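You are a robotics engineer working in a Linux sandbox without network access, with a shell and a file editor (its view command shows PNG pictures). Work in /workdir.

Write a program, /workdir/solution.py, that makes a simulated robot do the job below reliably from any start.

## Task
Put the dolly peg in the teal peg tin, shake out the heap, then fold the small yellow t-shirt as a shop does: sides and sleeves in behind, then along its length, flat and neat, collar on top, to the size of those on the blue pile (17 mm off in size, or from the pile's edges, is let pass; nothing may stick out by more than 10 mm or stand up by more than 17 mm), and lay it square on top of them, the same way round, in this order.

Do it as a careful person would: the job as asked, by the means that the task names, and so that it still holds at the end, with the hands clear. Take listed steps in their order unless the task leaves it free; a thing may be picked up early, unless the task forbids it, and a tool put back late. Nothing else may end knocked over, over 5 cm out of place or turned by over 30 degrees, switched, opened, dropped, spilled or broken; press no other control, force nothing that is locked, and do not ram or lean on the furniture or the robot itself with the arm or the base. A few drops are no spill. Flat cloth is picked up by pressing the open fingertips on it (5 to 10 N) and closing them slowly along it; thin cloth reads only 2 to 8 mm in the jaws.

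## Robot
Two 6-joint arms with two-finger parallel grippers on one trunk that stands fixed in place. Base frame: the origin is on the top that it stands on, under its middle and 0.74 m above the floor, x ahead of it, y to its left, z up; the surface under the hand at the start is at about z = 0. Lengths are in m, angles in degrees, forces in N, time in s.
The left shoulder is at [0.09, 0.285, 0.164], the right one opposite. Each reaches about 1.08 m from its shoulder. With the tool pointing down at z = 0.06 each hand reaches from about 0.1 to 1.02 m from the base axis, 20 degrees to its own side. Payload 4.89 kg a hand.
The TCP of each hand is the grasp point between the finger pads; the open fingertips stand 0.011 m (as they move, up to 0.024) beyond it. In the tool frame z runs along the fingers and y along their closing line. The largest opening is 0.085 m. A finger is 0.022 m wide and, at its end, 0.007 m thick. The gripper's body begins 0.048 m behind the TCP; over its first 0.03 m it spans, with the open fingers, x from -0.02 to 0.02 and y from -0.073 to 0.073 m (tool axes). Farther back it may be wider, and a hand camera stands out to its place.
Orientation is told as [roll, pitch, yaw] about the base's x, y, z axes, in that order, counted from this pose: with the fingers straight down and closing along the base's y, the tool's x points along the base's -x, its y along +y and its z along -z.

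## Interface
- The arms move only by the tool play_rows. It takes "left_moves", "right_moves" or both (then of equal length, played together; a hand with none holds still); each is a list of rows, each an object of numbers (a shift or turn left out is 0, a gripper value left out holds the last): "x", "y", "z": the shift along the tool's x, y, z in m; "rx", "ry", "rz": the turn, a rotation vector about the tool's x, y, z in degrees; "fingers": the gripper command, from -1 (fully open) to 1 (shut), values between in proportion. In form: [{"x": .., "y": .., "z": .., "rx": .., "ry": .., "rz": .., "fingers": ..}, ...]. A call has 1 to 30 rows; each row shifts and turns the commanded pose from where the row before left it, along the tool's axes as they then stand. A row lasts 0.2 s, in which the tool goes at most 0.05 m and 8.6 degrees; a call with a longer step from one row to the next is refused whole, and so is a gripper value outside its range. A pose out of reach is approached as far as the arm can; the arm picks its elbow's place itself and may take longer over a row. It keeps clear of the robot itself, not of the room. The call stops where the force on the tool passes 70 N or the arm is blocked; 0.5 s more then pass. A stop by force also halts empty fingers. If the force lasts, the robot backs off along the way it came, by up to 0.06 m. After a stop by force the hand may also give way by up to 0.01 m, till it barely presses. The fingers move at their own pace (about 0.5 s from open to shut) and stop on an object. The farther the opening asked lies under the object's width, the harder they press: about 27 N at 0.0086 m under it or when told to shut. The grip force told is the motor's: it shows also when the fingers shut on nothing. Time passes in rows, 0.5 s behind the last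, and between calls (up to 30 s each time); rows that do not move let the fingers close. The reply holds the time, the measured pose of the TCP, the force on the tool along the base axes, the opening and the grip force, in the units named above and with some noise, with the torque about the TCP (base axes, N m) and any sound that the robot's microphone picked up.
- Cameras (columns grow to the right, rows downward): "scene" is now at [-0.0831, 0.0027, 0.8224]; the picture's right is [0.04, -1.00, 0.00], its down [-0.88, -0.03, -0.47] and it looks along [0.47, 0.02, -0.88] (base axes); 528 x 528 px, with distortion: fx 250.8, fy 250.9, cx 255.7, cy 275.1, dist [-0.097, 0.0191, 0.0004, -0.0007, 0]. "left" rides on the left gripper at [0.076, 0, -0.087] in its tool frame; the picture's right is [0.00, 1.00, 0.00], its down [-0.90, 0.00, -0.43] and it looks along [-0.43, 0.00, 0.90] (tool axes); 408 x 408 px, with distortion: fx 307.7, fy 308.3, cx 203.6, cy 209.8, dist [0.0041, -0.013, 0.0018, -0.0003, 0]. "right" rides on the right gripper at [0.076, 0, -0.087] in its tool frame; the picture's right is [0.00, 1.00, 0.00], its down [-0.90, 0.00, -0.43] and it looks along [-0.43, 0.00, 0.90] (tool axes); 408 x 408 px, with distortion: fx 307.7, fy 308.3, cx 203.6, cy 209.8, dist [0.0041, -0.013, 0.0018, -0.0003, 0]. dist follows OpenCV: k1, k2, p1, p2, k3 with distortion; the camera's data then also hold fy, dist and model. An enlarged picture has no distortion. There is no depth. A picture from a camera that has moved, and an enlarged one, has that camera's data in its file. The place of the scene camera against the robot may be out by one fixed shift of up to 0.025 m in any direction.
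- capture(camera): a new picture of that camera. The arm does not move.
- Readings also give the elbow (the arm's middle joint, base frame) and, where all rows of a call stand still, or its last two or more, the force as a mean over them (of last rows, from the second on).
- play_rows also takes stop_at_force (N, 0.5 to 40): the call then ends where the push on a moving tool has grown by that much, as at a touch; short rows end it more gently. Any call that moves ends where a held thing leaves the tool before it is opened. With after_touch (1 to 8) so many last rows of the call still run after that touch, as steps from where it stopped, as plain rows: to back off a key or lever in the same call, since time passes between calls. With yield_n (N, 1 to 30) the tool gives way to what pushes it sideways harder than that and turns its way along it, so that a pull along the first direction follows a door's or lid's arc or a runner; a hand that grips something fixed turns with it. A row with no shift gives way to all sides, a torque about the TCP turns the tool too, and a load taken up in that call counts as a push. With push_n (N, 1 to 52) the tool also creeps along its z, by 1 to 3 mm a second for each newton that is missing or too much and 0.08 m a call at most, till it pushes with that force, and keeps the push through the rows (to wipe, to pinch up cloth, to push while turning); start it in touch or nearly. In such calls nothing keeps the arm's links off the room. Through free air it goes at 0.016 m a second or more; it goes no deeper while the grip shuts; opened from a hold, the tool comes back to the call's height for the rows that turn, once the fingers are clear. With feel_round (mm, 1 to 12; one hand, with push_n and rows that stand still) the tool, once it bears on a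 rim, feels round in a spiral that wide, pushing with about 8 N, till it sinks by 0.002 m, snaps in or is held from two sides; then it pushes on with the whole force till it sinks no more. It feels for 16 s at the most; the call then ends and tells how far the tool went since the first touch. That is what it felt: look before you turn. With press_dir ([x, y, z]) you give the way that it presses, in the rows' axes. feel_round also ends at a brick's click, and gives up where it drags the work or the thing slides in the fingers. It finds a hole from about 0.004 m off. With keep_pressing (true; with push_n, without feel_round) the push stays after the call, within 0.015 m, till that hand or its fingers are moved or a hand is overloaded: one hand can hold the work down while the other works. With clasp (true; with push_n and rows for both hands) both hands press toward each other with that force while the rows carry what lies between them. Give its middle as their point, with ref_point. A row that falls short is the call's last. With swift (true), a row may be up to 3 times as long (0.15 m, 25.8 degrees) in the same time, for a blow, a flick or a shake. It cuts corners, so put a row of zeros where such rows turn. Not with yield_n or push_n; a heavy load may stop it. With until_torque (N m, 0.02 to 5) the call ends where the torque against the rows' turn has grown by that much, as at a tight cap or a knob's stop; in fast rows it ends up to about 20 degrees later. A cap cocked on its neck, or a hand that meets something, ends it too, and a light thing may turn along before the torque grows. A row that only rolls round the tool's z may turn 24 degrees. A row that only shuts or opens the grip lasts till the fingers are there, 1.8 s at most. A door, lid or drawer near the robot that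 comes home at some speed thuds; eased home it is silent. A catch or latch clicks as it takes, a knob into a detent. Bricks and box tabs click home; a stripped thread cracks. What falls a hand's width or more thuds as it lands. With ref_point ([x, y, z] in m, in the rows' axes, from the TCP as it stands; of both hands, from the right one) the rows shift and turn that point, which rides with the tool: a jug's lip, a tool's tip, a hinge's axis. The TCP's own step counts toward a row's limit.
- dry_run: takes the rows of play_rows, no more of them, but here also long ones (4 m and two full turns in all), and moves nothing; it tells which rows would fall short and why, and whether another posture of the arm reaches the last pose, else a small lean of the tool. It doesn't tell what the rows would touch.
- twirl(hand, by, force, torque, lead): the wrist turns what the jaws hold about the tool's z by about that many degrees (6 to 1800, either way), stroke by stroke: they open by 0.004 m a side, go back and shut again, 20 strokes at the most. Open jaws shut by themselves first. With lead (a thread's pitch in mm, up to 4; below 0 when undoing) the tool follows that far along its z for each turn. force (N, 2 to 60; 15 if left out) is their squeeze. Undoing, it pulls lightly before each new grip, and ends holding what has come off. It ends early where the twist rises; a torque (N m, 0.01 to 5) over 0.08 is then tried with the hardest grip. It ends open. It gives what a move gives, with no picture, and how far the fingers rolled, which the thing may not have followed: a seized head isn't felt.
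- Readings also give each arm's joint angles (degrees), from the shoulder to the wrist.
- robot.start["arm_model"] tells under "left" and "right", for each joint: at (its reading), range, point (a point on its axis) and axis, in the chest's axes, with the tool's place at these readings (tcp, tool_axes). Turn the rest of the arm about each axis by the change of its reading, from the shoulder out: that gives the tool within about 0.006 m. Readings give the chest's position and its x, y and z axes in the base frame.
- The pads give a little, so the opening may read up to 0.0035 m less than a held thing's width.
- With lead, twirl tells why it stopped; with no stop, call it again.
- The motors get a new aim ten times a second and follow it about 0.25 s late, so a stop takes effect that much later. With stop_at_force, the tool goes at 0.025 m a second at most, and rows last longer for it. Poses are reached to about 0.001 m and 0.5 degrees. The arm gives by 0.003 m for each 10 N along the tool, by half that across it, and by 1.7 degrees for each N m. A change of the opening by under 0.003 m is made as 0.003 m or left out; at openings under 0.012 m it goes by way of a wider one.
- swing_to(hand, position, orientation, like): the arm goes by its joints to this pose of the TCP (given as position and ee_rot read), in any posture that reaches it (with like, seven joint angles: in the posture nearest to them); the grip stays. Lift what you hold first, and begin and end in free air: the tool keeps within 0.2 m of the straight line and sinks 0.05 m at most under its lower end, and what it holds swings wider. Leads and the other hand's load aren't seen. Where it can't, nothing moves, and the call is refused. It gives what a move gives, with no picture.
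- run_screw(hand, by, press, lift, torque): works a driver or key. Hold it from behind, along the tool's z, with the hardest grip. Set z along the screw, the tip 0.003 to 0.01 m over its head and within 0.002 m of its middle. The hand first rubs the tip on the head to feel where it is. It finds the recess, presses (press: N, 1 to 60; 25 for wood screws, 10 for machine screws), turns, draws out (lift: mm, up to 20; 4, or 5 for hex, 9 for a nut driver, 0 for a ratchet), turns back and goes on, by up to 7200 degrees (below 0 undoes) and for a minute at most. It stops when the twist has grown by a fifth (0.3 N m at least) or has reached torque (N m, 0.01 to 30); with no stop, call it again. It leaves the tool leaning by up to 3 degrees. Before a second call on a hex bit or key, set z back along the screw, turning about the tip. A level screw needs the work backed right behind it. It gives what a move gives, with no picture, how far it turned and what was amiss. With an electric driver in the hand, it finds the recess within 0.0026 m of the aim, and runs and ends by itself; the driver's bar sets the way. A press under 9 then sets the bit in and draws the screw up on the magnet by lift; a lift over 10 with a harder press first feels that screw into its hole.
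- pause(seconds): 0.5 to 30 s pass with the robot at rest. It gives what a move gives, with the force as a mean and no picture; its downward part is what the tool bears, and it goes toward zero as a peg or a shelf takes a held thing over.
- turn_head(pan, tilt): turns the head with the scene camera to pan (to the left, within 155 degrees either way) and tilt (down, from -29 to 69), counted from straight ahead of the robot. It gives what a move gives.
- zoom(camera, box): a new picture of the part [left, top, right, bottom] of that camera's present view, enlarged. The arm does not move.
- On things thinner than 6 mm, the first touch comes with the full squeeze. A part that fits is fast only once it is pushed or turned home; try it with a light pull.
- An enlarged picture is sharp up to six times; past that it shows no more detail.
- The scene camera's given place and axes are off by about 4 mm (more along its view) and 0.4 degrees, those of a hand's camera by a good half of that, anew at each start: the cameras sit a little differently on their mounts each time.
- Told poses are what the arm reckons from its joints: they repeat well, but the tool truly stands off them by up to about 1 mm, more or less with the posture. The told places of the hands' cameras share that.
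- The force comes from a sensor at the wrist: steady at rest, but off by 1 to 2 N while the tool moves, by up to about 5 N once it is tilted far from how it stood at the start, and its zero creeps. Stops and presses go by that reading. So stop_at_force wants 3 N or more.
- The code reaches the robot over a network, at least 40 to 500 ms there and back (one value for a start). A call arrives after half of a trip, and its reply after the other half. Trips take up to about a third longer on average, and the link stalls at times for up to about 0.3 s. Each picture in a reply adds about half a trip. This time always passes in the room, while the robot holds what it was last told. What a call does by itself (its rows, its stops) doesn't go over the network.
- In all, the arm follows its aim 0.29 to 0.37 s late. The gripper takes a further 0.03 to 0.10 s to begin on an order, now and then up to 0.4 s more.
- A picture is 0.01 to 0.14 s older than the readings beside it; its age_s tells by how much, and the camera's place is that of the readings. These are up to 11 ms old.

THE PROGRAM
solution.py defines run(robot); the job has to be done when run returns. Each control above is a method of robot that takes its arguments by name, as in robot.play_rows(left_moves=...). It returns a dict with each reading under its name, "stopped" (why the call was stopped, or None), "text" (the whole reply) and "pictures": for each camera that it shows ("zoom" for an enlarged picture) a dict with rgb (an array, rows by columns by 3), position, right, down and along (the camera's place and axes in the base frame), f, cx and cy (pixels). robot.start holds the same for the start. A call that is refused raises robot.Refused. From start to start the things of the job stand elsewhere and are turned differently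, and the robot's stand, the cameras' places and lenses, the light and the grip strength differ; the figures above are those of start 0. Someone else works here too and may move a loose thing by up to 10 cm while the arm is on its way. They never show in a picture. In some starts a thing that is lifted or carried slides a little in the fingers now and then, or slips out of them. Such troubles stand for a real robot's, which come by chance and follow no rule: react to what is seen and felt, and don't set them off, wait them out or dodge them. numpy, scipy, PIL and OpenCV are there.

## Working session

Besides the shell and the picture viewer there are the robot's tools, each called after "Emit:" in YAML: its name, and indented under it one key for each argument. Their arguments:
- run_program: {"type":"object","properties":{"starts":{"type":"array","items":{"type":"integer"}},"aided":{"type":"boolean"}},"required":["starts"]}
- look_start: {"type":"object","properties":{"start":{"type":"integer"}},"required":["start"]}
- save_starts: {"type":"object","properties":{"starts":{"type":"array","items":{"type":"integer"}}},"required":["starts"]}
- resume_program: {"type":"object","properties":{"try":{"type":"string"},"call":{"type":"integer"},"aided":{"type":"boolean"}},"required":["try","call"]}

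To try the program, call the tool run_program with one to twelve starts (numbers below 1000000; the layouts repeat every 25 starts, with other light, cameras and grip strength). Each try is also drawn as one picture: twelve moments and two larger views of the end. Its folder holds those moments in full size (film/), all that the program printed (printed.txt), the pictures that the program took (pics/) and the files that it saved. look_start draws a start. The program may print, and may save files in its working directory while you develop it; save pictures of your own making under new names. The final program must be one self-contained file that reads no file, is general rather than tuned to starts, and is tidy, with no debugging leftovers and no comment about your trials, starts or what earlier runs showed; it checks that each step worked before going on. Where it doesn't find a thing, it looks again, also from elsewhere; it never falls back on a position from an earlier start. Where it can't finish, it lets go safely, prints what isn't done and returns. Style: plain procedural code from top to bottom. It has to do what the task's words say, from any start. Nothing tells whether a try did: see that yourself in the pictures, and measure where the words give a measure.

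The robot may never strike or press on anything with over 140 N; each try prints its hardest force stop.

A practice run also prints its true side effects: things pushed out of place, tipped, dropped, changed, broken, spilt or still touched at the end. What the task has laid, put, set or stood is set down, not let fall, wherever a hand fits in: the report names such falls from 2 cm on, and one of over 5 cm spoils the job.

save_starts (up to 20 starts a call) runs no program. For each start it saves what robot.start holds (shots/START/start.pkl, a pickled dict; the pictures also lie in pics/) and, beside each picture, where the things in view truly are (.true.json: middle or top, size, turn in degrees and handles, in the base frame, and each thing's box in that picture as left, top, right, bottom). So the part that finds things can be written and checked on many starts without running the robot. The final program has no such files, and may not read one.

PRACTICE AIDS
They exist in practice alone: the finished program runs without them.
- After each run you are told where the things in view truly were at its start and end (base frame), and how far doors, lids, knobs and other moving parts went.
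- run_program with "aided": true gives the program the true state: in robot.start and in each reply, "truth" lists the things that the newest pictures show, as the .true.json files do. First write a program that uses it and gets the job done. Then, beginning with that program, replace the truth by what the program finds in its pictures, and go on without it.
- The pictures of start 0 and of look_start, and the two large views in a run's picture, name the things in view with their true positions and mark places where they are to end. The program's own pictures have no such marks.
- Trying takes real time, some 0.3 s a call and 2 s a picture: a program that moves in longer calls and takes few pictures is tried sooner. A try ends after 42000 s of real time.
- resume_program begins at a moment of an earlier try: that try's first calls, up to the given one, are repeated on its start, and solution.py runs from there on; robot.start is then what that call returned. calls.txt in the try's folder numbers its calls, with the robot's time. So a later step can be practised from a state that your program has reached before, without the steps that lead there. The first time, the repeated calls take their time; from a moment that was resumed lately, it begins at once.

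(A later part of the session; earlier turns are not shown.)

```bash
cd /workdir && cat p4_cloth.py
```

```text
# ---------------------------------------------------------------- handling cloth

LENGTH = 0.428          # of the shirt, from the tips of the collar to the hem
HALF_BODY = 0.153
HALF_SHIRT = [(0.012, 0.012), (0.033, 0.008), (0.052, 0.0), (0.064, 0.013), (0.133, 0.045), (0.19, 0.08),
              (0.243, 0.12), (0.19, 0.195), (HALF_BODY, 0.183), (HALF_BODY, LENGTH)]
FOLDED_WIDTH, FOLDED_LENGTH = 0.189, 0.229
HALF_STRIP = HALF_SHIRT[:4] + [(FOLDED_WIDTH / 2, 0.027), (FOLDED_WIDTH / 2, LENGTH)]
HALF_PACKET = HALF_STRIP[:5] + [(FOLDED_WIDTH / 2, FOLDED_LENGTH)]
SHIRT, STRIP, PACKET = (rim(joined(half, half)) for half in (HALF_SHIRT, HALF_STRIP, HALF_PACKET))
FOLDED_ONCE = {1: rim(joined(HALF_STRIP, HALF_SHIRT)), -1: rim(joined(HALF_SHIRT, HALF_STRIP))}
PILE_TOP = 0.042
AIRY = np.array([0.47, 0.0])


def holds(hand):
    return opening(hand) > 0.0012


def check_hold(*hands):
    if not all(holds(hand) for hand in hands):
        raise Trouble('the cloth is not in the fingers')


def slide_of(s, still):
    """How far the hand goes along its closing line as it shuts, so that the finger toward that direction stands still."""
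    return 0.5 * s[6] * np.round(tool_axes(s)[:2, 1] @ still)


def poised(s, still, thickness):
    """The open hand just over the cloth, before a pinch that is to end at the stance."""
    line, start = tool_axes(s)[:, 1], s.copy()
    start[:3] += [0, 0, max(thickness, (s[6] + 0.007) * abs(line[2])) + 0.005] - slide_of(s, still) * line
    return start


def pinch(robot, grips, others=None, thickness=0.003, least=0.0012):
    """Presses the open fingertips on the cloth and closes them along it, till each hand has at least so much of it.

    A grip is a stance and a direction: the finger on that side stays on the stance's place and the other one
    comes to it, so that the cloth on that side is not pulled along. With no direction both fingers move."""
    travel(robot, {**(others or {}), **{hand: poised(*grip, thickness) for hand, grip in grips.items()}})
    for attempt in range(3):
        rows = {}
        for hand, (s, still) in grips.items():
            miss = tool_axes(s).T @ (poised(s, still, thickness) - standing(hand))[:3] + [0, 0, 0.005]
            slide = {'y': float(slide_of(s, still) / 4)}
            rows[hand] = [dict(zip('xyz', miss.tolist())), {'z': 0.0}, {'z': 0.0}, {'z': 0.0}, slide]
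            rows[hand] += [dict(slide, fingers=fingers(s[6] * part)) for part in (0.75, 0.5, 0.25)] + [{'fingers': 1.0}]
        stopped = play(robot, rows, push_n=7)['stopped']
        for hand, (s, _) in grips.items():
            NOW['aim'][hand] = varied(s, width=0)
        move(robot, {hand: [varied(s, z=s[2] + 0.012, width=0)] for hand, (s, _) in grips.items()})
        say('GRIP', attempt, least, [(hand, round(s[6], 3), opening(hand)) for hand, (s, _) in grips.items()])
        grips = {hand: (varied(s, s[:2] + 0.004 * still, width=s[6] + 0.008), still)
                 for hand, (s, still) in grips.items() if stopped or opening(hand) < least}
        if not grips:
            return
        starts = {hand: poised(*grip, thickness) for hand, grip in grips.items()}
        move(robot, {hand: [varied(standing(hand), z=s[2] - 0.004, width=0.02), varied(s, z=s[2] - 0.004), s] for hand, s in starts.items()})
    raise Trouble('the fingers do not get hold of the cloth')


def corner_grip(hand, mask, tip):
    inward = inward_from(mask, tip)
    spot = tip + 0.018 * inward
    return stance(spot, 0, easy_yaw(hand, spot, bearing(inward)), 0.04), np.zeros(2)


def survey(robot, others=None):
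    """Picture of the work place from above, with its map and the shirt's mask."""
    travel(robot, {'left': viewpoint(AIRY, 0.63, 18), **(others or {})})
    pic = picture(robot, 'left')
    view = top_view(pic)
    return pic, view, shirt_mask(view)


def shake(robot, stances):
    bobs = (-0.08, -0.08, 0.01, 0.01, -0.08, -0.08, 0, 0)
    move(robot, {hand: [varied(s, z=s[2] + bob) for bob in bobs] for hand, s in stances.items()}, step=0.14, swift=True)


def find_shirt(robot):
    """The place where the shirt is widest, with its mask."""
    for hand, xy in (('left', (0.2, 0.17)), ('left', (0.42, 0)), ('right', (0.25, -0.25)), ('right', (0.45, -0.4)), ('left', (0.4, 0.35))):
        travel(robot, {hand: viewpoint(xy, 0.52, 8)})
        mask = shirt_mask(top_view(picture(robot, hand), 0.03))
        if area(mask) > 0.008:
            depth = ndimage.distance_transform_edt(mask)
            cells = np.argwhere(depth > 0.6 * depth.max())
            return to_xy(cells[np.argmin(np.linalg.norm(cells - cells.mean(0), axis=1))])
    raise Trouble('the shirt is nowhere to be seen')


def hoist(robot):
    """Takes the top of the heap, shakes it out and trails it over the free part of the table."""
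    spot = find_shirt(robot)
    say('HEAP', spot.round(3))
    travel(robot, {'left': stance(spot, 0.08, 0, 0.04)}, 0.14)
    for z in (0.07, 0.052, 0.034, 0):
        move(robot, {'left': [stance(spot, z, 0, 0.04)]}, stop_at_force=3)
        if NOW['reply']['stopped'] or not z:
            pinch(robot, {'left': (varied(standing('left'), width=0.04), np.zeros(2))})
        else:
            move(robot, {'left': [stance(spot, z, 0, 0)]})
        if holds('left'):
            break
    high, end = stance((0.5, 0.14), 0.47, 0, 0), stance((0.52, -0.3), 0.012, 0, 0)
    move(robot, {'left': [stance(spot + 0.04 * unit(AIRY - spot), 0.26, 0, 0), high]})
    shake(robot, {'left': high})
    check_hold('left')
    move(robot, {'left': [end, varied(end, width=0.05)]})


def spread_by_corners(robot, mask, corner):
    """Hangs the shirt from a corner, takes the end that hangs lowest as well and lays it out between both hands."""
    pinch(robot, {'right': corner_grip('right', mask, corner)})
    start = standing('right')
    high, held = stance((0.45, 0.1), 0.53, 90, 0, (12, 15)), stance((0.51, -0.55), 0.05, 90, 0)
    move(robot, {'right': [varied(start, (start[:2] + high[:2]) / 2, 0.22), high, held]})
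    check_hold('right')
    _, view, mask = survey(robot, {'right': held})
    edge = outline(mask)
    grip = corner_grip('left', mask, edge[np.argmax(np.linalg.norm(edge - held[:2], axis=1))])
    keep('trail', view, [grip[0]])
    pinch(robot, {'left': grip}, {'right': held})

    def pair(x, z, span, width=0.0):
        return {hand: stance((x, -0.04 + SIDE[hand] * span / 2), z, -90 * SIDE[hand], width) for hand in HANDS}

    span = min(np.linalg.norm(standing('left')[:2] - held[:2]) - 0.02, 0.47)
    move(robot, {hand: [s] for hand, s in pair(0.66, 0.3, span).items()})
    move(robot, {hand: [s] for hand, s in pair(0.66, 0.3, 0.56).items()}, step=0.005, stop_at_force=3)
    check_hold(*HANDS)
    span = standing('left')[1] - standing('right')[1] - 0.012
    move(robot, {hand: [pair(0.69, 0.28, span)[hand], pair(0.41, 0.012, span)[hand], pair(0.41, 0.012, span, 0.05)[hand]] for hand in HANDS})


def bar(middle, z, line, lean=(0.0, 0.0), splay=0.0):
    """The taut line between the hands: its middle, height, direction to the left hand, and how the hands lean."""
    return np.array([middle[0], middle[1], z, line, lean[0], lean[1], splay], float)


def end_of(b, hand, span):
    pitch, roll = SIDE[hand] * b[6] - b[4:6] @ heading(b[3]), b[4:6] @ heading(b[3] + 90)
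    return leaning(b[:2] + SIDE[hand] * span / 2 * heading(b[3]), b[2] + 0.011 * np.sin(np.radians(abs(pitch))), b[3], pitch, roll, 0)


def ways_along(route, span, turns=None):
    return turned({hand: [end_of(b, hand, span) for b in route] for hand in HANDS}, turns or dict.fromkeys(HANDS, 0))


def turned(ways, turns):
    return {hand: [varied(s, yaw=s[3] + turns[hand]) for s in way] for hand, way in ways.items()}


def easy_turns(ways):
    """Turns of the hands against the line that point their cameras apart, if the wrists allow it."""
    turns = {'left': 180, 'right': 0}
    for hand, way in turned(ways, turns).items():
        rolls = np.unwrap([wrist_roll(hand, s) for s in way], period=360)
        turns[hand] += 180 * (np.abs(rolls).max() > 160)
    return turns


def all_in_reach(robot, ways, width=0.04, still=(0, 0)):
    """Whether the hands can pinch at the start of their ways and follow them."""
    return in_reach(robot, {hand: over(hand, poised(varied(way[0], width=width), still, 0)) + way for hand, way in ways.items()})


def line_between(spots):
    gap = spots['left'] - spots['right']
    return (spots['left'] + spots['right']) / 2, (bearing(gap) + 90) % 360 - 90, np.linalg.norm(gap)


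def left_first(a, b):
    """Whether the first of two spots is the one for the left hand."""
    outward = sum(unit((a + b) / 2 - [0.06, 0.42 * side]) for side in (1, -1))
    return wrapped(bearing(a - b) - bearing(outward)) > 0


def shared_out(pair, to_left):
    return dict(zip(HANDS, pair if to_left else pair[::-1]))


def places(room, points, angles, ample, handled):
    """For each direction of the collar the pose in which the points have most room, the best first.

    The handled points are kept within the reach of both arms."""
    middles = np.stack(np.mgrid[0.36:0.62:0.01, -0.14:0.18:0.01], -1).reshape(-1, 2)
    found = []
    for rank, angle in enumerate(angles):
        necks, frame = middles + LENGTH / 2 * heading(angle), frame_of((0, 0, angle))
        clear = value_at(room, necks[:, None] + points @ frame).min(1)
        reach = np.linalg.norm(np.abs(necks[:, None] + handled @ frame) - [0.06, -0.42], axis=2).max(1)
        scores = np.minimum(clear, ample) - 0.05 * np.linalg.norm(middles - AIRY, axis=1) - 0.002 * rank - 0.4 * np.maximum(reach - 0.77, 0)
        found.append((scores.max(), np.r_[necks[np.argmax(scores)], angle]))
    say('places', [(round(s, 3), p.round(2).tolist()) for s, p in found])
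    return [pose for _, pose in sorted(found, key=lambda f: -f[0])]


def stroked(way, onward, length=0.036):
    """The way, and then: the fingers open, stroke the cloth that they held out flat, and rise."""
    last = varied(way[-1], width=0.03)
    away = varied(last, last[:2] + length * onward, last[2] + 0.001, lean=last[4:6] - onward * (onward @ last[4:6]))
    return way + [last, last, away, varied(away, z=away[2] + 0.04)]


def put_down(robot, ways, step):
    """Follows stroked ways, and makes sure that the cloth was held until the fingers opened."""
    move(robot, {hand: way[:-4] for hand, way in ways.items()}, step=step)
    check_hold(*HANDS)
    move(robot, {hand: way[-4:] for hand, way in ways.items()}, step=0.025)


def trail_out(robot, spots, layings, taut):
    """Pinches the shirt at two spots, lifts it by the line between them and trails it out on the table.

    A laying is the shirt's pose to be, the line's direction, its middle at the end and the way that it goes."""
    middle, line, span = line_between(spots)
    for target, last_line, end, onward, depth in layings:
        rise = [bar(middle, z, line) for z in (0.0, 0.06)] + [bar((middle + AIRY) / 2, 0.65 * depth, line)]
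        rise += [bar(AIRY, depth + 0.01, angle) for angle in np.linspace(line, last_line, 2 + int(abs(line - last_line) // 35))[1:]]
        path = ((depth + 0.012, depth), (0.015, 0.028), (0, 0.028), (0, 0.012))
        laying = [bar(end - back * onward, z, last_line, -25 * onward) for back, z in path]
        turns = easy_turns(ways_along(rise + laying, span))
        ways = ways_along(rise[:1] + rise[2:] + laying[:1] + laying[-1:], span, turns)
        if all_in_reach(robot, {hand: stroked(way, onward, 0.045) for hand, way in ways.items()}):
            break
    else:
        raise Trouble('the hands cannot reach all the way with the shirt')
    pinch(robot, {hand: (varied(way[0], width=VAR['w'] if taut else 0.04), np.zeros(2)) for hand, way in ways.items()}, least=0.0027 if taut else 0.0012)
    move(robot, ways_along(rise[1:], span, turns))
    check_hold(*HANDS)
    if taut:
        span += 0.004
    else:
        move(robot, ways_along(rise[-1:], 0.4, turns), step=0.005, stop_at_force=3)
        span = np.linalg.norm((standing('left') - standing('right'))[:2]) - 0.008
    snap(robot, 'hang')
    put_down(robot, {hand: stroked(way, onward, 0.045) for hand, way in ways_along(laying, span, turns).items()}, 0.045)
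    return target


def hem_corner(pose, mask, side):
    edge = outline(mask)
    return edge[np.argmax(on_shirt(pose, edge) @ [side, 1])]


def lay_open(robot, pose, mask, side, flip, room):
    """Lifts the shirt by the shoulder and the hem's corner of one side and trails it out, turned over if asked."""
    edge = outline(mask)
    top = edge[np.argmin(np.linalg.norm(edge - on_table(pose, (side * 0.133, 0.045)), axis=1))]
    tip = hem_corner(pose, mask, side)
    pair = top + 0.018 * frame_of(pose)[1], tip + 0.018 * inward_from(mask, tip)
    to_left = left_first(*pair)
    held = -side if flip else side
    layings = []
    lines = np.array([90, 100, 80, 110, 70, 120, 60, 130, 50])
    for target in places(room, SHIRT[0][held * SHIRT[0][:, 0] < 0.18][::6], lines - 180 * (not to_left), 0.045, np.array([(0, LENGTH / 2)])):
        layings.append((target, target[2] % 180, on_table(target, (held * 0.128, 0.235)), held * frame_of(target)[0], 0.385))
    return trail_out(robot, shared_out(pair, to_left), layings, False), held


def fold_first_side(robot, pose, mask, side, room):
    """Lifts the open shirt, front up, along one fold, so that this side drops behind, and trails it out front down."""
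    half = FOLDED_WIDTH / 2 - 0.0025
    corner = on_shirt(pose, hem_corner(pose, mask, side))
    pair = on_table(pose, (side * half, 0.046)), on_table(pose, corner - [side * (HALF_BODY - half + 0.007), 0.015])
    to_left = left_first(*pair)
    layings = []
    angles = (135, 145, 125, 115, 105) if to_left else (-125, -135, -115)
    for target in places(room, np.vstack([FOLDED_ONCE[-side][0][::6], STRIP[0][::6] - [0, 0.03]]), angles, 0.025, STRIP[0][::6]):
        layings.append((target, target[2] % 180, on_table(target, (-side * (half - 0.018), 0.229)), -side * frame_of(target)[0], 0.335))
    return trail_out(robot, shared_out(pair, to_left), layings, True), -side


def fold_over(robot, edges, goals, inward, width, gap, thickness, landing, least):
    """Takes two places on the cloth's edge from outside and carries them over to their goals.

    The outer fingers begin a gap beyond the edge; the thickness is the cloth's there, the landing its height at the goals."""
    to_left = left_first(*edges)
    line = bearing(inward) + 90 * np.sign(wrapped(bearing(edges[0] - edges[1]) - bearing(inward))) * (1 if to_left else -1)
    tilt = np.degrees(thickness / width)
    splays = (0, 10, 18) if np.linalg.norm(edges[0] - edges[1]) > 0.2 else (6, 12, 18, 26)
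    for splay, heel in sorted(((splay, heel) for splay in splays for heel in (0, 8, -8, 16, -16)), key=lambda c: c[0] + abs(c[1])):
        ways = {}
        for hand, (edge, goal) in shared_out(list(zip(edges, goals)), to_left).items():
            start, end = edge + (width - gap) * inward, goal - (width - gap) * inward
            radius = np.linalg.norm(end - start) / 2
            arc = ((0, 0, tilt), (0.05, 0.25 * radius + 0.008, tilt), (0.5, 0.85 * radius + landing / 2, 0),
                   (0.9, 0.25 * radius + landing + 0.006, -25), (1, landing + 0.008, -25))
            route = [bar(start + part * (end - start), z, line, lean * inward + heel * heading(line), splay) for part, z, lean in arc]
            ways[hand] = stroked([end_of(b, hand, 0) for b in route], inward)
        ways = turned(ways, easy_turns(ways))
        if all_in_reach(robot, ways, width + 0.02, inward):
            break
    else:
        raise Trouble('the hands cannot reach all the way through the fold')
    say('splay', splay, 'heel', heel)
    pinch(robot, {hand: (varied(way[0], width=width), inward) for hand, way in ways.items()}, thickness=thickness, least=least)
    put_down(robot, {hand: way[1:] for hand, way in ways.items()}, 0.03)


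def edges_of(pose, mask, levels, axis=1):
    """Least and greatest u of the cloth at each level of v; with axis 0 the other way round."""
    uv = on_shirt(pose, outline(mask))
    found = [uv[np.abs(uv[:, axis] - level) < 0.004, 1 - axis] for level in levels]
    return np.array([(f.min(), f.max()) if len(f) else (np.nan, np.nan) for f in found])


def fold_second_side(robot, pose, mask, side):
    """Folds the open side over by its sleeve and its hem's corner, to the pile's width from the first fold."""
    levels = np.arange(0.05, 0.41, 0.02)
    first = np.polyfit(levels, edges_of(pose, mask, levels)[:, int(side < 0)], 1)
    uv = on_shirt(pose, outline(mask))
    corner = on_shirt(pose, hem_corner(pose, mask, side))
    hem = corner[1] - 0.016
    spots = np.array([uv[np.argmax(side * uv[:, 0])], (edges_of(pose, mask, [hem])[0, int(side > 0)], hem)])
    creases = np.polyval(first, spots[:, 1]) + side * (FOLDED_WIDTH - np.array([0.007, 0.017]))
    goals = np.c_[2 * creases - spots[:, 0] + side * 0.004, spots[:, 1]]
    say('spots', spots.round(3).tolist(), 'goals', goals.round(3).tolist())
    fold_over(robot, on_table(pose, spots), on_table(pose, goals), -side * frame_of(pose)[0], 0.028, 0.004, 0.003, 0.006, 0.0012)


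def fold_hem_up(robot, pose, mask):
    """Folds the strip along its length: the hem goes to just below the shoulders."""
    sides = edges_of(pose, mask, [LENGTH - 0.03])[0]
    across = sides + [0.02, -0.02]
    middle = edges_of(pose, mask, [0.05, 0.07, 0.09]).mean()
    spots = np.c_[across, edges_of(pose, mask, across, 0)[:, 1]]
    goals = np.c_[across - across.mean() + middle, [0.028, 0.028]]
    say('spots', spots.round(3).tolist(), 'goals', goals.round(3).tolist())
    fold_over(robot, on_table(pose, spots), on_table(pose, goals), -frame_of(pose)[1], 0.034, 0.005, 0.005, 0.01, 0.0027)


def lay_on_pile(robot, pose, mask, pile):
    """Lifts the folded shirt by its shoulders and its hem together and trails it onto the pile, which turns its front up.

    Both hands heel by the same angle all the way, so that the right arm's shoulder stays clear of the pile."""
    width, thickness = 0.046, 0.009
    across = edges_of(pose, mask, [0.05, 0.07]).mean(0) + [0.02, -0.02]
    level = edges_of(pose, mask, across, 0)[:, 0].mean() - 0.006 + width
    length = edges_of(pose, mask, across * 0.7, 0)[:, 1].mean()
    span, down, onward = np.ptp(across), frame_of(pose)[1], -frame_of(pile)[1]
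    line, last_line = pose[2] % 360 - 90, pile[2] + 90
    hang, end = length - level, level + (FOLDED_LENGTH - length) / 2
    high, near, tilt = PILE_TOP + hang + 0.04, end + hang + VAR['early'], np.degrees(thickness / width)
    say('across', across.round(3), 'level %.3f length %.3f' % (level, length))
    steps = [(on_table(pose, (across.mean(), v)), z, line, lean) for v, z, lean in ((level, 0, tilt), (level + 0.01, 0.04, tilt), (length - 0.02, hang + 0.015, 0))]
    steps += [(AIRY - [0.05, 0.04], high, (line + last_line) / 2, 0), (on_table(pile, (0, 0)), high, last_line, 0)]
    steps += [(on_table(pile, (0, near)), high - 0.015, last_line, 10)] * 3
    for part, height, lean in ((0, 1.03, 10), (0.15, 0.98, 16), (0.36, 0.81, 26), (0.62, 0.55, 38), (0.85, 0.3, 50), (1, 0.024 / hang, 56)):
        steps += [(on_table(pile, (0, near + part * (end - near))), PILE_TOP + height * hang, last_line, lean * VAR['pitch'])]
    steps += [(on_table(pile, (0, end - by)), PILE_TOP + z, last_line, 56 * VAR['pitch']) for by, z in ((0, 0.024), (0, 0.024), (0.06, 0.03), (0.07, 0.08))]
    for heel, splay in [(heel, splay) for heel in (0, 10, 18, 26, 34) for splay in (3, 10, 18)]:
        route = [bar(xy, z, angle, (1 if k < 3 else -1) * lean * heading(angle - 90) - heel * heading(angle), splay) for k, (xy, z, angle, lean) in enumerate(steps)]
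        ways = {hand: way[:-4] + [varied(s, width=0.024) for s in way[-4:]] for hand, way in ways_along(route, span).items()}
        ways = turned(ways, easy_turns(ways))
        clear = arm_heading('right', ways['right'][8]) > 15 or heel > 25
        if clear and all_in_reach(robot, {hand: [way[k] for k in (0, 2, 3, 4, 8, 11, 13, 17)] for hand, way in ways.items()}, width, down):
            break
    else:
        raise Trouble('the hands cannot reach all the way to the pile')
    say('splay', splay, 'heel', heel)
    pinch(robot, {hand: (varied(way[0], width=width), down) for hand, way in ways.items()}, thickness=thickness, least=0.0045)
    move(robot, {hand: way[1:5] for hand, way in ways.items()}, step=0.04)
    check_hold(*HANDS)
    snap(robot, 'carry')
    put_down(robot, {hand: way[5:] for hand, way in ways.items()}, 0.03)
```

```bash
cd /workdir && cat p2_sight.py p3_shirt.py
```

```text
# ---------------------------------------------------------------- seeing

CELL = 0.0015
MAP_ORIGIN = np.array([-0.12, -0.75])
MAP_SHAPE = (680, 950)


def project(pic, points):
    d = np.asarray(points, np.float32) - np.asarray(pic['position'], np.float32)
    depth = np.maximum(d @ np.asarray(pic['along'], np.float32), 1e-3)
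    x, y = d @ np.asarray(pic['right'], np.float32) / depth, d @ np.asarray(pic['down'], np.float32) / depth
    if pic.get('dist') is not None:
        k1, k2, p1, p2, k3 = map(float, pic['dist'])
        r2 = np.minimum(x * x + y * y, 2.5)
        s = 1 + r2 * (k1 + r2 * (k2 + r2 * k3))
        x, y = x * s + 2 * p1 * x * y + p2 * (r2 + 2 * x * x), y * s + p1 * (r2 + 2 * y * y) + 2 * p2 * x * y
    return np.stack([pic['cx'] + pic['f'] * x, pic['cy'] + pic.get('fy', pic['f']) * y], -1).astype(np.float32)


def to_cell(xy):
    return (np.asarray(xy, float) - MAP_ORIGIN) / CELL


def to_xy(cell):
    return MAP_ORIGIN + CELL * np.asarray(cell, float)


def value_at(image, xy):
    cells = np.clip(np.round(to_cell(xy)).astype(int), 0, np.array(MAP_SHAPE) - 1)
    return image[cells[..., 0], cells[..., 1]]


def top_view(pic, z=0.003):
    """The picture redrawn as a map of the plane at that height."""
    xy = to_xy(np.stack(np.mgrid[0:MAP_SHAPE[0]:5, 0:MAP_SHAPE[1]:5] + 2.0, -1))
    uv = project(pic, np.concatenate([xy, np.full_like(xy[..., :1], z)], -1))
    uv = cv2.resize(uv, MAP_SHAPE[::-1], interpolation=cv2.INTER_LINEAR)
    return cv2.remap(np.ascontiguousarray(pic['rgb']), uv[..., 0], uv[..., 1], cv2.INTER_LINEAR)


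def table_white(view):
    px = view[::4, ::4].reshape(-1, 3).astype(np.float32)
    px = px[px.min(1) > 0.72 * px.max(1)]
    px = px[px.sum(1) > 0.6 * np.percentile(px.sum(1), 95)]
    return np.median(px, 0)


def ratios(view, white=None):
    """Blue to green, green to red and brightness, all 1 on the bare table."""
    white = table_white(view) if white is None else white
    c = (cv2.GaussianBlur(view.astype(np.float32), (0, 0), 0.7) + 3) / (white + 3)
    return c[..., 2] / c[..., 1], c[..., 1] / c[..., 0], c[..., 1]


def largest(mask):
    labels, count = ndimage.label(mask)
    return labels == 1 + np.argmax(np.bincount(labels.ravel())[1:]) if count else mask


def grown(mask, cells):
    return cv2.dilate(mask.astype(np.uint8), cv2.getStructuringElement(cv2.MORPH_ELLIPSE, (2 * cells + 1,) * 2)) > 0


def area(mask):
    return mask.sum() * CELL ** 2


def shirt_mask(view, white=None):
    bg, gr, light = ratios(view, white)
    core = (bg < 0.58) & (gr > 0.66) & (gr < 1.05) & (light > 0.3)
    core[int(to_cell((0.8, 0))[0]):] = False
    core = largest(ndimage.binary_opening(core, iterations=2))
    return ndimage.binary_fill_holes(ndimage.binary_propagation(core, mask=core | (bg < 0.68) & grown(core, 3)))


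def pile_mask(view, white):
    bg, gr, _ = ratios(view, white)
    return ndimage.binary_fill_holes(largest(ndimage.binary_opening((bg > 1.17) & (gr > 1.2), iterations=2)))


def outline(mask):
    if area(mask) < 0.002:
        raise Trouble('what was looked for is not in the picture')
    contours, _ = cv2.findContours(mask.astype(np.uint8), cv2.RETR_EXTERNAL, cv2.CHAIN_APPROX_NONE)
    return to_xy(max(contours, key=cv2.contourArea)[:, 0, ::-1])


def rim(points, step=0.003):
    """Evenly spaced points of a closed line, with their outward normals."""
    closed = np.vstack([points, points[:1]])
    run = np.r_[0, np.cumsum(np.linalg.norm(np.diff(closed, axis=0), axis=1))]
    p = np.stack([np.interp(np.arange(0, run[-1], step), run, closed[:, k]) for k in (0, 1)], 1)
    if np.sum(p[:, 0] * np.roll(p[:, 1], -1) - p[:, 1] * np.roll(p[:, 0], -1)) < 0:
        p = p[::-1]
    t = np.roll(p, -2, 0) - np.roll(p, 2, 0)
    t /= np.maximum(np.linalg.norm(t, axis=1, keepdims=True), 1e-9)
    return p, np.stack([t[:, 1], -t[:, 0]], 1)


def joined(half, other):
    """Closed line of one half and the mirror image of another."""
    return np.vstack([half, np.array(other)[::-1] * [-1, 1]])


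def settle_pose(shape, edge, pose):
    """Draws the shape's outline onto the seen one; gives the pose and how well each of its points lies."""
    (q, m), (p, n) = shape, edge
    tree = spatial.cKDTree(np.c_[p, 0.02 * n])
    pose = np.array(pose, float)
    for reach in (0.015, 0.01, 0.007, 0.005, 0.005):
        x, normal = on_table(pose, q), m @ frame_of(pose)
        gap, j = tree.query(np.c_[x, 0.02 * normal])
        weight = np.exp(-0.25 * (gap / (reach + 0.003)) ** 2) * (gap < 3 * reach + 0.005)
        arm = x - x.mean(0)
        a = np.c_[normal, arm[:, 0] * normal[:, 1] - arm[:, 1] * normal[:, 0]] * weight[:, None]
        b = np.sum((p[j] - x) * normal, 1) * weight
        dx, dy, turn = np.linalg.solve(a.T @ a + np.diag([0.1, 0.1, 0.002]), a.T @ b)
        arm = pose[:2] - x.mean(0)
        pose += [dx - turn * arm[1], dy + turn * arm[0], np.degrees(turn)]
    gap, _ = tree.query(np.c_[on_table(pose, q), 0.02 * m @ frame_of(pose)])
    return pose, np.exp(-0.5 * (gap / 0.009) ** 2)


def find_pose(shape, edge, worth):
    """Best lie of the shape on the seen outline, which may show only a part of it."""
    (q, m), (p, n) = shape, edge
    found = []
    for angle in range(0, 360, 6):
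        frame = frame_of((0, 0, angle))
        i, j = np.nonzero((m[::2] @ frame) @ n[::2].T > 0.93)
        cells = np.round((p[::2][j] - (q[::2] @ frame)[i] - p.mean(0)) / 0.008).astype(int) + 100
        votes = np.bincount(np.clip(cells, 0, 199) @ [200, 1], worth[::2][i], 40000).reshape(200, 200)
        votes = cv2.GaussianBlur(votes.astype(np.float32), (0, 0), 1.0)
        best = np.unravel_index(np.argmax(votes), votes.shape)
        found.append((votes[best], np.r_[p.mean(0) + (np.array(best) - 100) * 0.008, angle]))
    fits = [settle_pose(shape, edge, pose) for _, pose in sorted(found, key=lambda f: -f[0])[:12]]
    return max(fits, key=lambda fit: fit[1] @ worth)


def inward_from(mask, tip, reach=0.035):
    points = to_xy(np.argwhere(mask))
    return unit(points[np.linalg.norm(points - tip, axis=1) < reach].mean(0) - tip)


def viewpoint(xy, height, slant=0.0, reverse=False):
    """Stance whose camera, at that height, sees the place clear of the fingers, slanting away from the robot."""
    s = stance((0, 0), 0, 180 * reverse, OPEN, (slant + (15.0 if reverse else -15.0), 0))
    s[:3] = [xy[0] - height * np.tan(np.radians(slant)), xy[1], height] - tool_axes(s) @ [0.076, 0, -0.087 - TIP]
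    return s


def trued(pic, camera):
    """The picture with its camera's axes put right."""
    names = ('right', 'down', 'along')
    axes = NOW['mount'].get(camera, np.eye(3)) @ np.array([pic[name] for name in names])
    return dict(pic, **dict(zip(names, axes)))


def picture(robot, camera):
    pic = trued(heard(robot.capture(camera=camera))['pictures'][camera], camera)
    tr()
    return pic


def close_up(robot, camera, pic, point, size):
    """Enlarged picture of a square of that size round the point."""
    middle = project(pic, point)
    half = min(0.5 * size * pic['f'] / np.linalg.norm(np.asarray(point) - pic['position']), len(pic['rgb']) / 2)
    middle = np.clip(middle, half, len(pic['rgb']) - half)
    box = [int(v) for v in np.r_[middle - half, middle + half]]
    return trued(heard(robot.zoom(camera=camera, box=box))['pictures']['zoom'], camera)


def true_camera(robot, pic, mask):
    """Sees the shirt from the same place with the camera upside down: half of the difference is the mount's error."""
    seen = to_xy(np.argwhere(mask)).mean(0)
    move(robot, {'left': [viewpoint(AIRY, 0.63, 18, True)]})
    middle = (seen + to_xy(np.argwhere(shirt_mask(top_view(picture(robot, 'left'))))).mean(0)) / 2
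    axes = np.array([pic[name] for name in ('right', 'down', 'along')])
    rays = [axes @ unit(np.r_[xy, 0] - pic['position']) for xy in (middle, seen)]
    say('MOUNT', (middle - seen).round(4))
    if np.linalg.norm(middle - seen) < 0.012:
        NOW['mount']['left'] = Rotation.from_rotvec(np.cross(*rays)).as_matrix()


def free_room(view, mask):
    """Distance from each place to the nearest thing or edge of the table."""
    bg, gr, light = ratios(view)
    bare = (np.abs(bg - 1) < 0.15) & (np.abs(gr - 1) < 0.1) & (light > 0.45)
    return CELL * ndimage.distance_transform_edt(ndimage.binary_closing(bare | grown(mask, 6), iterations=2))


def fitted(shape, mask):
    """Pose of the shape on the mask, how well each of its points lies and how well all of it does."""
    u, v = np.abs(shape[0]).T
    worth = np.where(v < 0.21, np.where((u < 0.075) & (v < 0.1), 2.0, 1.0), 0.45)
    pose, good = find_pose(shape, rim(outline(mask)), worth)
    return pose, good, good @ worth / worth.sum()


def parts(good, side):
    """How well the parts of the shirt's outline lie, with those of one side."""
    u, v = SHIRT[0].T * [[side], [1]]
    where = {'neck': (np.abs(u) < 0.07) & (v < 0.03), 'hem': (v > 0.425) & (u > 0), 'shoulder': (u > 0.07) & (u < 0.135) & (v < 0.06),
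             'sleeve': u > 0.16, 'flank': (u > 0.15) & (v > 0.2) & (v < 0.42)}
    return {name: float(good[points].mean()) for name, points in where.items()}


def front_shows(pic, pose):
    """Whether the seam of a deep neckline runs below the back of the collar."""
    uv = np.stack(np.mgrid[-90:90, 0:110], -1) / 1000
    px = project(pic, np.dstack([on_table(pose, uv), np.full(uv.shape[:2], 0.004)]))
    shade = np.log(cv2.remap(np.ascontiguousarray(pic['rgb']), px[..., 0], px[..., 1], cv2.INTER_LINEAR)[..., :2].sum(2) + 10.0)
    uu, mixed, vv = (ndimage.gaussian_filter(shade - shade.mean(), 1.3, order) for order in ((2, 0), (1, 1), (0, 2)))
    grain = np.median(np.abs(uu[40:140, 35:]) + np.abs(vv[40:140, 35:]))
    shift, half, depth, skew = (a.reshape(-1, 1) for a in np.mgrid[-8:9:2, 45:66:3, 30:90:1.5, -12:13:4])
    t = np.linspace(-0.85, 0.85, 60)
    drop = (1 - t ** 2) ** 0.7
    u, v = 90 + shift + half * t + skew * drop, 14 + depth * drop
    du, dv = np.gradient(u, axis=1), np.gradient(v, axis=1)
    i, j = np.round(u).astype(int), np.round(v).astype(int)
    dark = (uu[i, j] * dv ** 2 - 2 * mixed[i, j] * du * dv + vv[i, j] * du ** 2) / (du ** 2 + dv ** 2) / grain
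    seam = np.clip(dark, -1, 5).reshape(-1, 3, 20).mean(2).min(1).max()
    say('SEAM %.2f' % seam)
    return seam > 1.2


def side_to_take(pose, good, score, mask):
    """The side whose shoulder and hem's corner both lie free, or 0."""
    found = [(0, 0)]
    for side in (1, -1):
        fit, corner = parts(good, side), on_shirt(pose, hem_corner(pose, mask, side)) * [side, 1]
        if (score > 0.5 or score > 0.36 and fit['neck'] > 0.75) and corner[0] > 0.04 and 0.34 < corner[1] < 0.47:
            found.append((fit['shoulder'] + fit['sleeve'], side))
    return max(found)[1]


def look_at(robot, hand, xy, size, z, shift=0.0, reverse=False):
    """Enlarged picture of a square of that size from nearly straight above, and the table's colour in it."""
    height = min(size + 0.1, 0.62)
    slant = max(0, np.degrees(np.arctan((xy[0] - 0.25 - 0.3 * (0.95 - height)) / height)))
    travel(robot, {hand: viewpoint(xy + [0, shift], height, slant, reverse)})
    pic = picture(robot, hand)
    return close_up(robot, hand, pic, np.r_[xy, z], size), table_white(top_view(pic))


def find_pile(robot):
    """Pose of the top shirt of the pile: the mean of two views with the camera either way up."""
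    for xy in ((0.22, -0.21), (0.3, -0.35), (0.3, -0.05)):
        travel(robot, {'right': viewpoint(xy, 0.48)})
        mask = pile_mask(top_view(picture(robot, 'right'), 0.033), None)
        if area(mask) < 0.02:
            continue
        fits = []
        for reverse in (True, False):
            zoom, white = look_at(robot, 'right', outline(mask).mean(0), 0.32, 0.033, 0, reverse)
            fits.append(fitted(PACKET, pile_mask(top_view(zoom, 0.033), white)))
        change = np.r_[fits[1][0][:2] - fits[0][0][:2], wrapped(fits[1][0][2] - fits[0][0][2])]
        say('PILE', fits[0][0].round(4), change.round(4), fits[0][2], fits[1][2])
        if min(fit[2] for fit in fits) > 0.6 and (np.abs(change) < [0.015, 0.015, 5]).all():
            pose = fits[0][0] + change / 2
            return np.r_[pose[:2], wrapped(pose[2])]
    raise Trouble('the blue pile is nowhere to be seen')
```

```bash
cd /workdir && cat e.py dev.py ghost.py mk.sh
```

```text
def let_go(robot):
    """Lowers what the hands hold onto the free part of the table and opens them."""
    shut = {hand: standing(hand) for hand in HANDS if opening(hand) < 0.015}
    if shut:
        middle = np.mean([s[:3] for s in shut.values()], 0)
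        shift = (AIRY - middle[:2]) * (middle[2] > 0.1)
        ways = {hand: [varied(s, s[:2] + shift, z, width=width) for z, width in ((s[2], 0), (min(s[2], 0.03), 0), (min(s[2], 0.03), 0.05))] for hand, s in shut.items()}
        for way in (ways, {hand: [varied(s, width=0.05)] for hand, s in shut.items()}):
            try:
                return move(robot, way)
            except Trouble:
                pass

def report(pose, mask, name):
    e = edges_of(pose, mask, np.arange(0.04, 0.42, 0.04))
    uv = on_shirt(pose, outline(mask))
    say('PROFILE', name, np.round(pose, 3).tolist(), 'lo', np.round(e[:, 0] * 1000), 'hi', np.round(e[:, 1] * 1000), 'v', np.round(uv[:, 1].min() * 1000), np.round(uv[:, 1].max() * 1000))

def seen(robot, shape, pose, size, name, z=0.004, hand='left', stereo=False):
    middle = on_table(pose, (shape[0].max(0) + shape[0].min(0)) / 2)
    zoom, white = look_at(robot, hand, middle, size, z)
    view = top_view(zoom, z)
    mask = shirt_mask(view, white)
    found, good, score = fitted(shape, mask)
    if abs(wrapped(found[2] - pose[2])) > 30:
        found, good = settle_pose(shape, rim(outline(mask)), pose)
    say('SEEN', name, 'score %.2f' % score, 'off', np.round(on_shirt(pose, found[:2]), 3), round(wrapped(found[2] - pose[2]), 1))
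    keep(name, view, pose=found if hand == 'left' else pose, good=good, shape=shape); kept(dict(zoom, white=white), name); report(found if hand == 'left' else pose, mask, name)
    if stereo:
        store(look_at(robot, hand, middle, size, z, 0.09)[0], None, name + 'B')
    return found, mask

def late():
    if NOW['reply']['time_s'] > VAR['cap']:
        raise SystemExit('late')

def open_up(robot):
    opens, spreads, heaped = 0, 0, VAR.pop('heaped')
    while True:
        late()
        try:
            if heaped:
                say('== hoist')
                hoist(robot)
            heaped = True
            away = [standing(h)[:2] for h in HANDS]
            pic, view, mask = survey(robot)
            if 'left' not in NOW['mount']:
                true_camera(robot, pic, mask)
            room = free_room(view, mask)
            pose, good, score = fitted(SHIRT, mask)
            side = side_to_take(pose, good, score, mask)
            p = parts(good, side or 1)
            say('FIT', np.round(pose, 3).tolist(), 'score %.2f area %.4f' % (score, area(mask)), side, {n: round(g, 2) for n, g in p.items()})
            keep('fit', view, pose=pose, good=good)
            zoom = close_up(robot, 'left', pic, np.r_[on_table(pose, (0, 0.04)), 0], 0.2) if side else None
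            store(pic, zoom, 'fit')
            up = side and front_shows(zoom, pose)
            if up and area(mask) > 0.115 and min(p.values()) > (0.68, 0.68, 0.55, 0.4, 0.3)[min(opens, 4)]:
                pose, mask = seen(robot, SHIRT, pose, 0.56, 'open')
                say('== first', side)
                heaped = False
                return fold_first_side(robot, pose, mask, side, room)
            elif side:
                opens += 1
                say('== open', side)
                say('target', lay_open(robot, pose, mask, side, not up, room))
            else:
                spreads += 1
                hull = cv2.convexHull(outline(mask).astype(np.float32))[:, 0].astype(float)
                corner = hull[np.argmax(np.min([np.linalg.norm(hull - p, axis=1) for p in away], 0))]
                say('== spread', corner)
                spread_by_corners(robot, mask, corner)
            heaped = False
        except Trouble as e:
            say('TROUBLE', e)
            let_go(robot)

def pat(robot, pile):
    for u in (0.07, 0, -0.07):
        s = stance(on_table(pile, (u, 0.205)), PILE_TOP + 0.045, 0, 0.02, (-10, -15))
        travel(robot, {'right': s}, 0.1) if u > 0 else move(robot, {'right': [s]})
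        move(robot, {'right': [varied(s, z=PILE_TOP)]}, stop_at_force=6)
        robot.pause(seconds=1)
        move(robot, {'right': [s]})

def job(robot):
    pose, held = open_up(robot)
    pose, mask = seen(robot, FOLDED_ONCE[held], pose, 0.54, 'once')
    say('== second')
    fold_second_side(robot, pose, mask, -held)
    pose, mask = seen(robot, STRIP, pose, 0.5, 'strip', 0.008, stereo=True)
    say('== hem')
    fold_hem_up(robot, pose, mask)
    pile = find_pile(robot)
    say('== pile', pile.round(4), truth('blue'))
    pose, mask = seen(robot, PACKET, pose, 0.32, 'packet', 0.014, stereo=True)
    lay_on_pile(robot, pose, mask, pile)
    seen(robot, PACKET, pile, 0.32, 'end', PILE_TOP + 0.014, 'right', True)
    if VAR['pat']:
        pat(robot, pile)
        seen(robot, PACKET, pile, 0.32, 'endpat', PILE_TOP + 0.014, 'right', True)

def run(robot):
    heard(robot.start)
    k = int(round(robot.start['left_position'][0] * 10000)); say('key', k, time.time())
    VAR.update(w=(0.046, 0.04)[k % 3 == 0], early=(0.012, 0.004)[k % 2], pitch=(1, 0.7)[k // 2 % 2], pat=k // 4 % 2, cap=330)
    say(VAR)
    try:
        put_peg_away(robot)
        while True:
            VAR['heaped'] = True
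            try:
                job(robot)
            except Trouble as e:
                say('FAILED', e); print('FAILED', str(e)[:100])
                let_go(robot)
            if NOW['reply']['time_s'] > 260:
                break
    except (Trouble, robot.Refused, SystemExit) as e:
        say('FAILED', e); print('FAILED', str(e)[:100])
    except Exception:
        say(traceback.format_exc()); print('CRASH')
    say(time.time())


import time, traceback
LOG = open("log.txt", "w")
VAR = {}
def say(*a):
    print(*a, file=LOG, flush=True)
def start_id(robot):
    T = {0: (0.5716, 0.3984), 1: (0.6022, 0.3664), 2: (0.5525, 0.3899), 3: (0.5689, 0.2973), 4: (0.5522, 0.4323), 5: (0.4442, 0.4156), 6: (0.453, 0.4144), 7: (0.4917, 0.3953), 8: (0.623, 0.4898), 9: (0.5048, 0.3463), 10: (0.4682, 0.3079), 11: (0.4797, 0.2914)}
    p = robot.start['left_position']
    return min(T, key=lambda k: abs(T[k][0] - p[0]) + abs(T[k][1] - p[1]))
def truth(word):
    return [t for t in NOW['reply'].get('truth', []) if word in t['name']]
def tr():
    NOW['truth'] = NOW['reply'].get('truth')
    for t in truth('yellow'):
        say('   TRUTH', {k: v for k, v in t.items() if k not in ('name', 'box')})
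def trace(r, hands):
    say('  t=%.1f' % r['time_s'], *['%s %s %s w=%.4f F=%s' % (h[0], r[h + '_position'], [round(a) for a in r[h + '_ee_rot']], r[h + '_grip_width'], r[h + '_ft_force']) for h in hands], (r['stopped'] or '')[:200],
        *[l[:300] for l in r['text'].split('\n') if not l.startswith(('time_s', 'left_', 'right_', 'chest', 'head pan', 'left joints', 'right joints', 'stopped'))])
COUNT = [0]
def store(pic, zoom, kind):
    import pickle
    COUNT[0] += 1
    pickle.dump(dict(pic=pic, zoom=zoom, kind=kind, truth=NOW.get('truth')), open('d%02d_%s.pkl' % (COUNT[0], kind), 'wb'))
def keep(name, img, marks=(), pose=None, good=None, shape=None):
    shape = SHIRT if shape is None else shape
    im = np.ascontiguousarray(img[..., ::-1])
    for p in marks:
        cv2.circle(im, tuple(int(v) for v in to_cell(p[:2])[::-1]), 4, (0, 0, 255), 1)
    COUNT[0] += 1
    say('KEEP', COUNT[0], name)
    if pose is not None:
        for p, g in list(zip(on_table(pose, shape[0]), np.ones(len(shape[0])) if good is None else good))[::3]:
            i, j = np.clip(np.round(to_cell(p)).astype(int), 0, 678); im[i, j] = (0, int(200 * g), int(255 * (1 - g)))
    cv2.imwrite('v%02d_%s.png' % (COUNT[0], name), im[::-1, ::-1])
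def snap(robot, name):
    a, b = standing('left'), standing('right')
    p = (a[:3] + b[:3]) / 2 - [0, 0, 0.1 if a[2] > 0.2 else 0]
    z = close_up(robot, 'scene', robot.start['pictures']['scene'], p, 0.6 if name == 'hang' else 0.45)
    COUNT[0] += 1
    cv2.imwrite('s%02d_%s.png' % (COUNT[0], name), z['rgb'][..., ::-1])
def kept(pic, name):
    COUNT[0] += 1
    cv2.imwrite('z%02d_%s.png' % (COUNT[0], name), pic['rgb'][..., ::-1])
    store(pic, None, name)


def run(robot):
    """Dry runs only."""
    global in_reach
    heard(robot.start)
    VAR.update(w=0.046, early=0.012, pitch=1)
    pile = find_pile(robot)
    t = max(truth('blue'), key=lambda t: t['centre'][2])
    say('RES pile', pile.round(3), (on_table(pile, (0, 0.1145)) - t['centre'][:2]).round(4), pile[2] - t['yaw'] - 90)
    say('RES heap', find_shirt(robot).round(3), truth('yellow')[0]['centre'])
    pic, view, mask = survey(robot)
    room = free_room(view, mask)
    k = start_id(robot)
    class Done(Exception): pass
    tries = [0]
    reach = in_reach
    def counted(robot, ways):
        tries[0] += 1
        ok = reach(robot, ways)
        if ok:
            raise Done(np.round([ways[h][3][3:6] for h in HANDS]).tolist())
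        return ok
    in_reach = counted
    def attempt(name, f):
        tries[0] = 0
        try:
            f()
        except Done as e:
            say('RES', name, 'ok after', tries[0], e)
        except (Trouble, robot.Refused) as e:
            say('RES', name, 'FAIL', tries[0], e)
    def drawn(shape, pose):
        m = np.zeros(MAP_SHAPE, np.uint8)
        cv2.fillPoly(m, [to_cell(on_table(pose, shape[0]))[:, ::-1].astype(np.int32)], 1)
        return m > 0
    say('RES high', reach(robot, {'right': [stance((0.45, 0.1), 0.53, 90, 0, (12, 15)), stance((0.51, -0.55), 0.05, 90, 0)]}))
    for turn in (0, 180):
        for held in (1, -1):
            pose = places(room, SHIRT[0][held * SHIRT[0][:, 0] < 0.18][::6], np.array([90, 100, 80, 110, 70, 120, 60, 130, 50]) - turn, 0.045, np.array([(0, LENGTH / 2)]))[0]
            attempt('first %s %s' % (pose.round(2), -held), lambda: fold_first_side(robot, pose, drawn(SHIRT, pose), -held, room))
            ps = places(room, np.vstack([FOLDED_ONCE[held][0][::6], STRIP[0][::6] - [0, 0.03]]), (-125, -135, -115) if turn else (135, 145, 125, 115, 105), 0.025, STRIP[0][::6])
            for p in ps[:2]:
                attempt('  second %s' % p.round(2), lambda: fold_second_side(robot, p, drawn(FOLDED_ONCE[held], p), -held))
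                attempt('  hem', lambda: fold_hem_up(robot, p, drawn(STRIP, p)))
                attempt('  pile', lambda: lay_on_pile(robot, p, drawn(PACKET, p), pile))
    in_reach = reach
    try:
        put_peg_away(robot)
    except Trouble as e:
        print(e)
#!/bin/bash
cat p1_motion.py p2_sight.py p4_cloth.py p3_shirt.py p5_peg.py dev.py "${@:-e.py}" > solution.py; python3 -m py_compile solution.py; date
```

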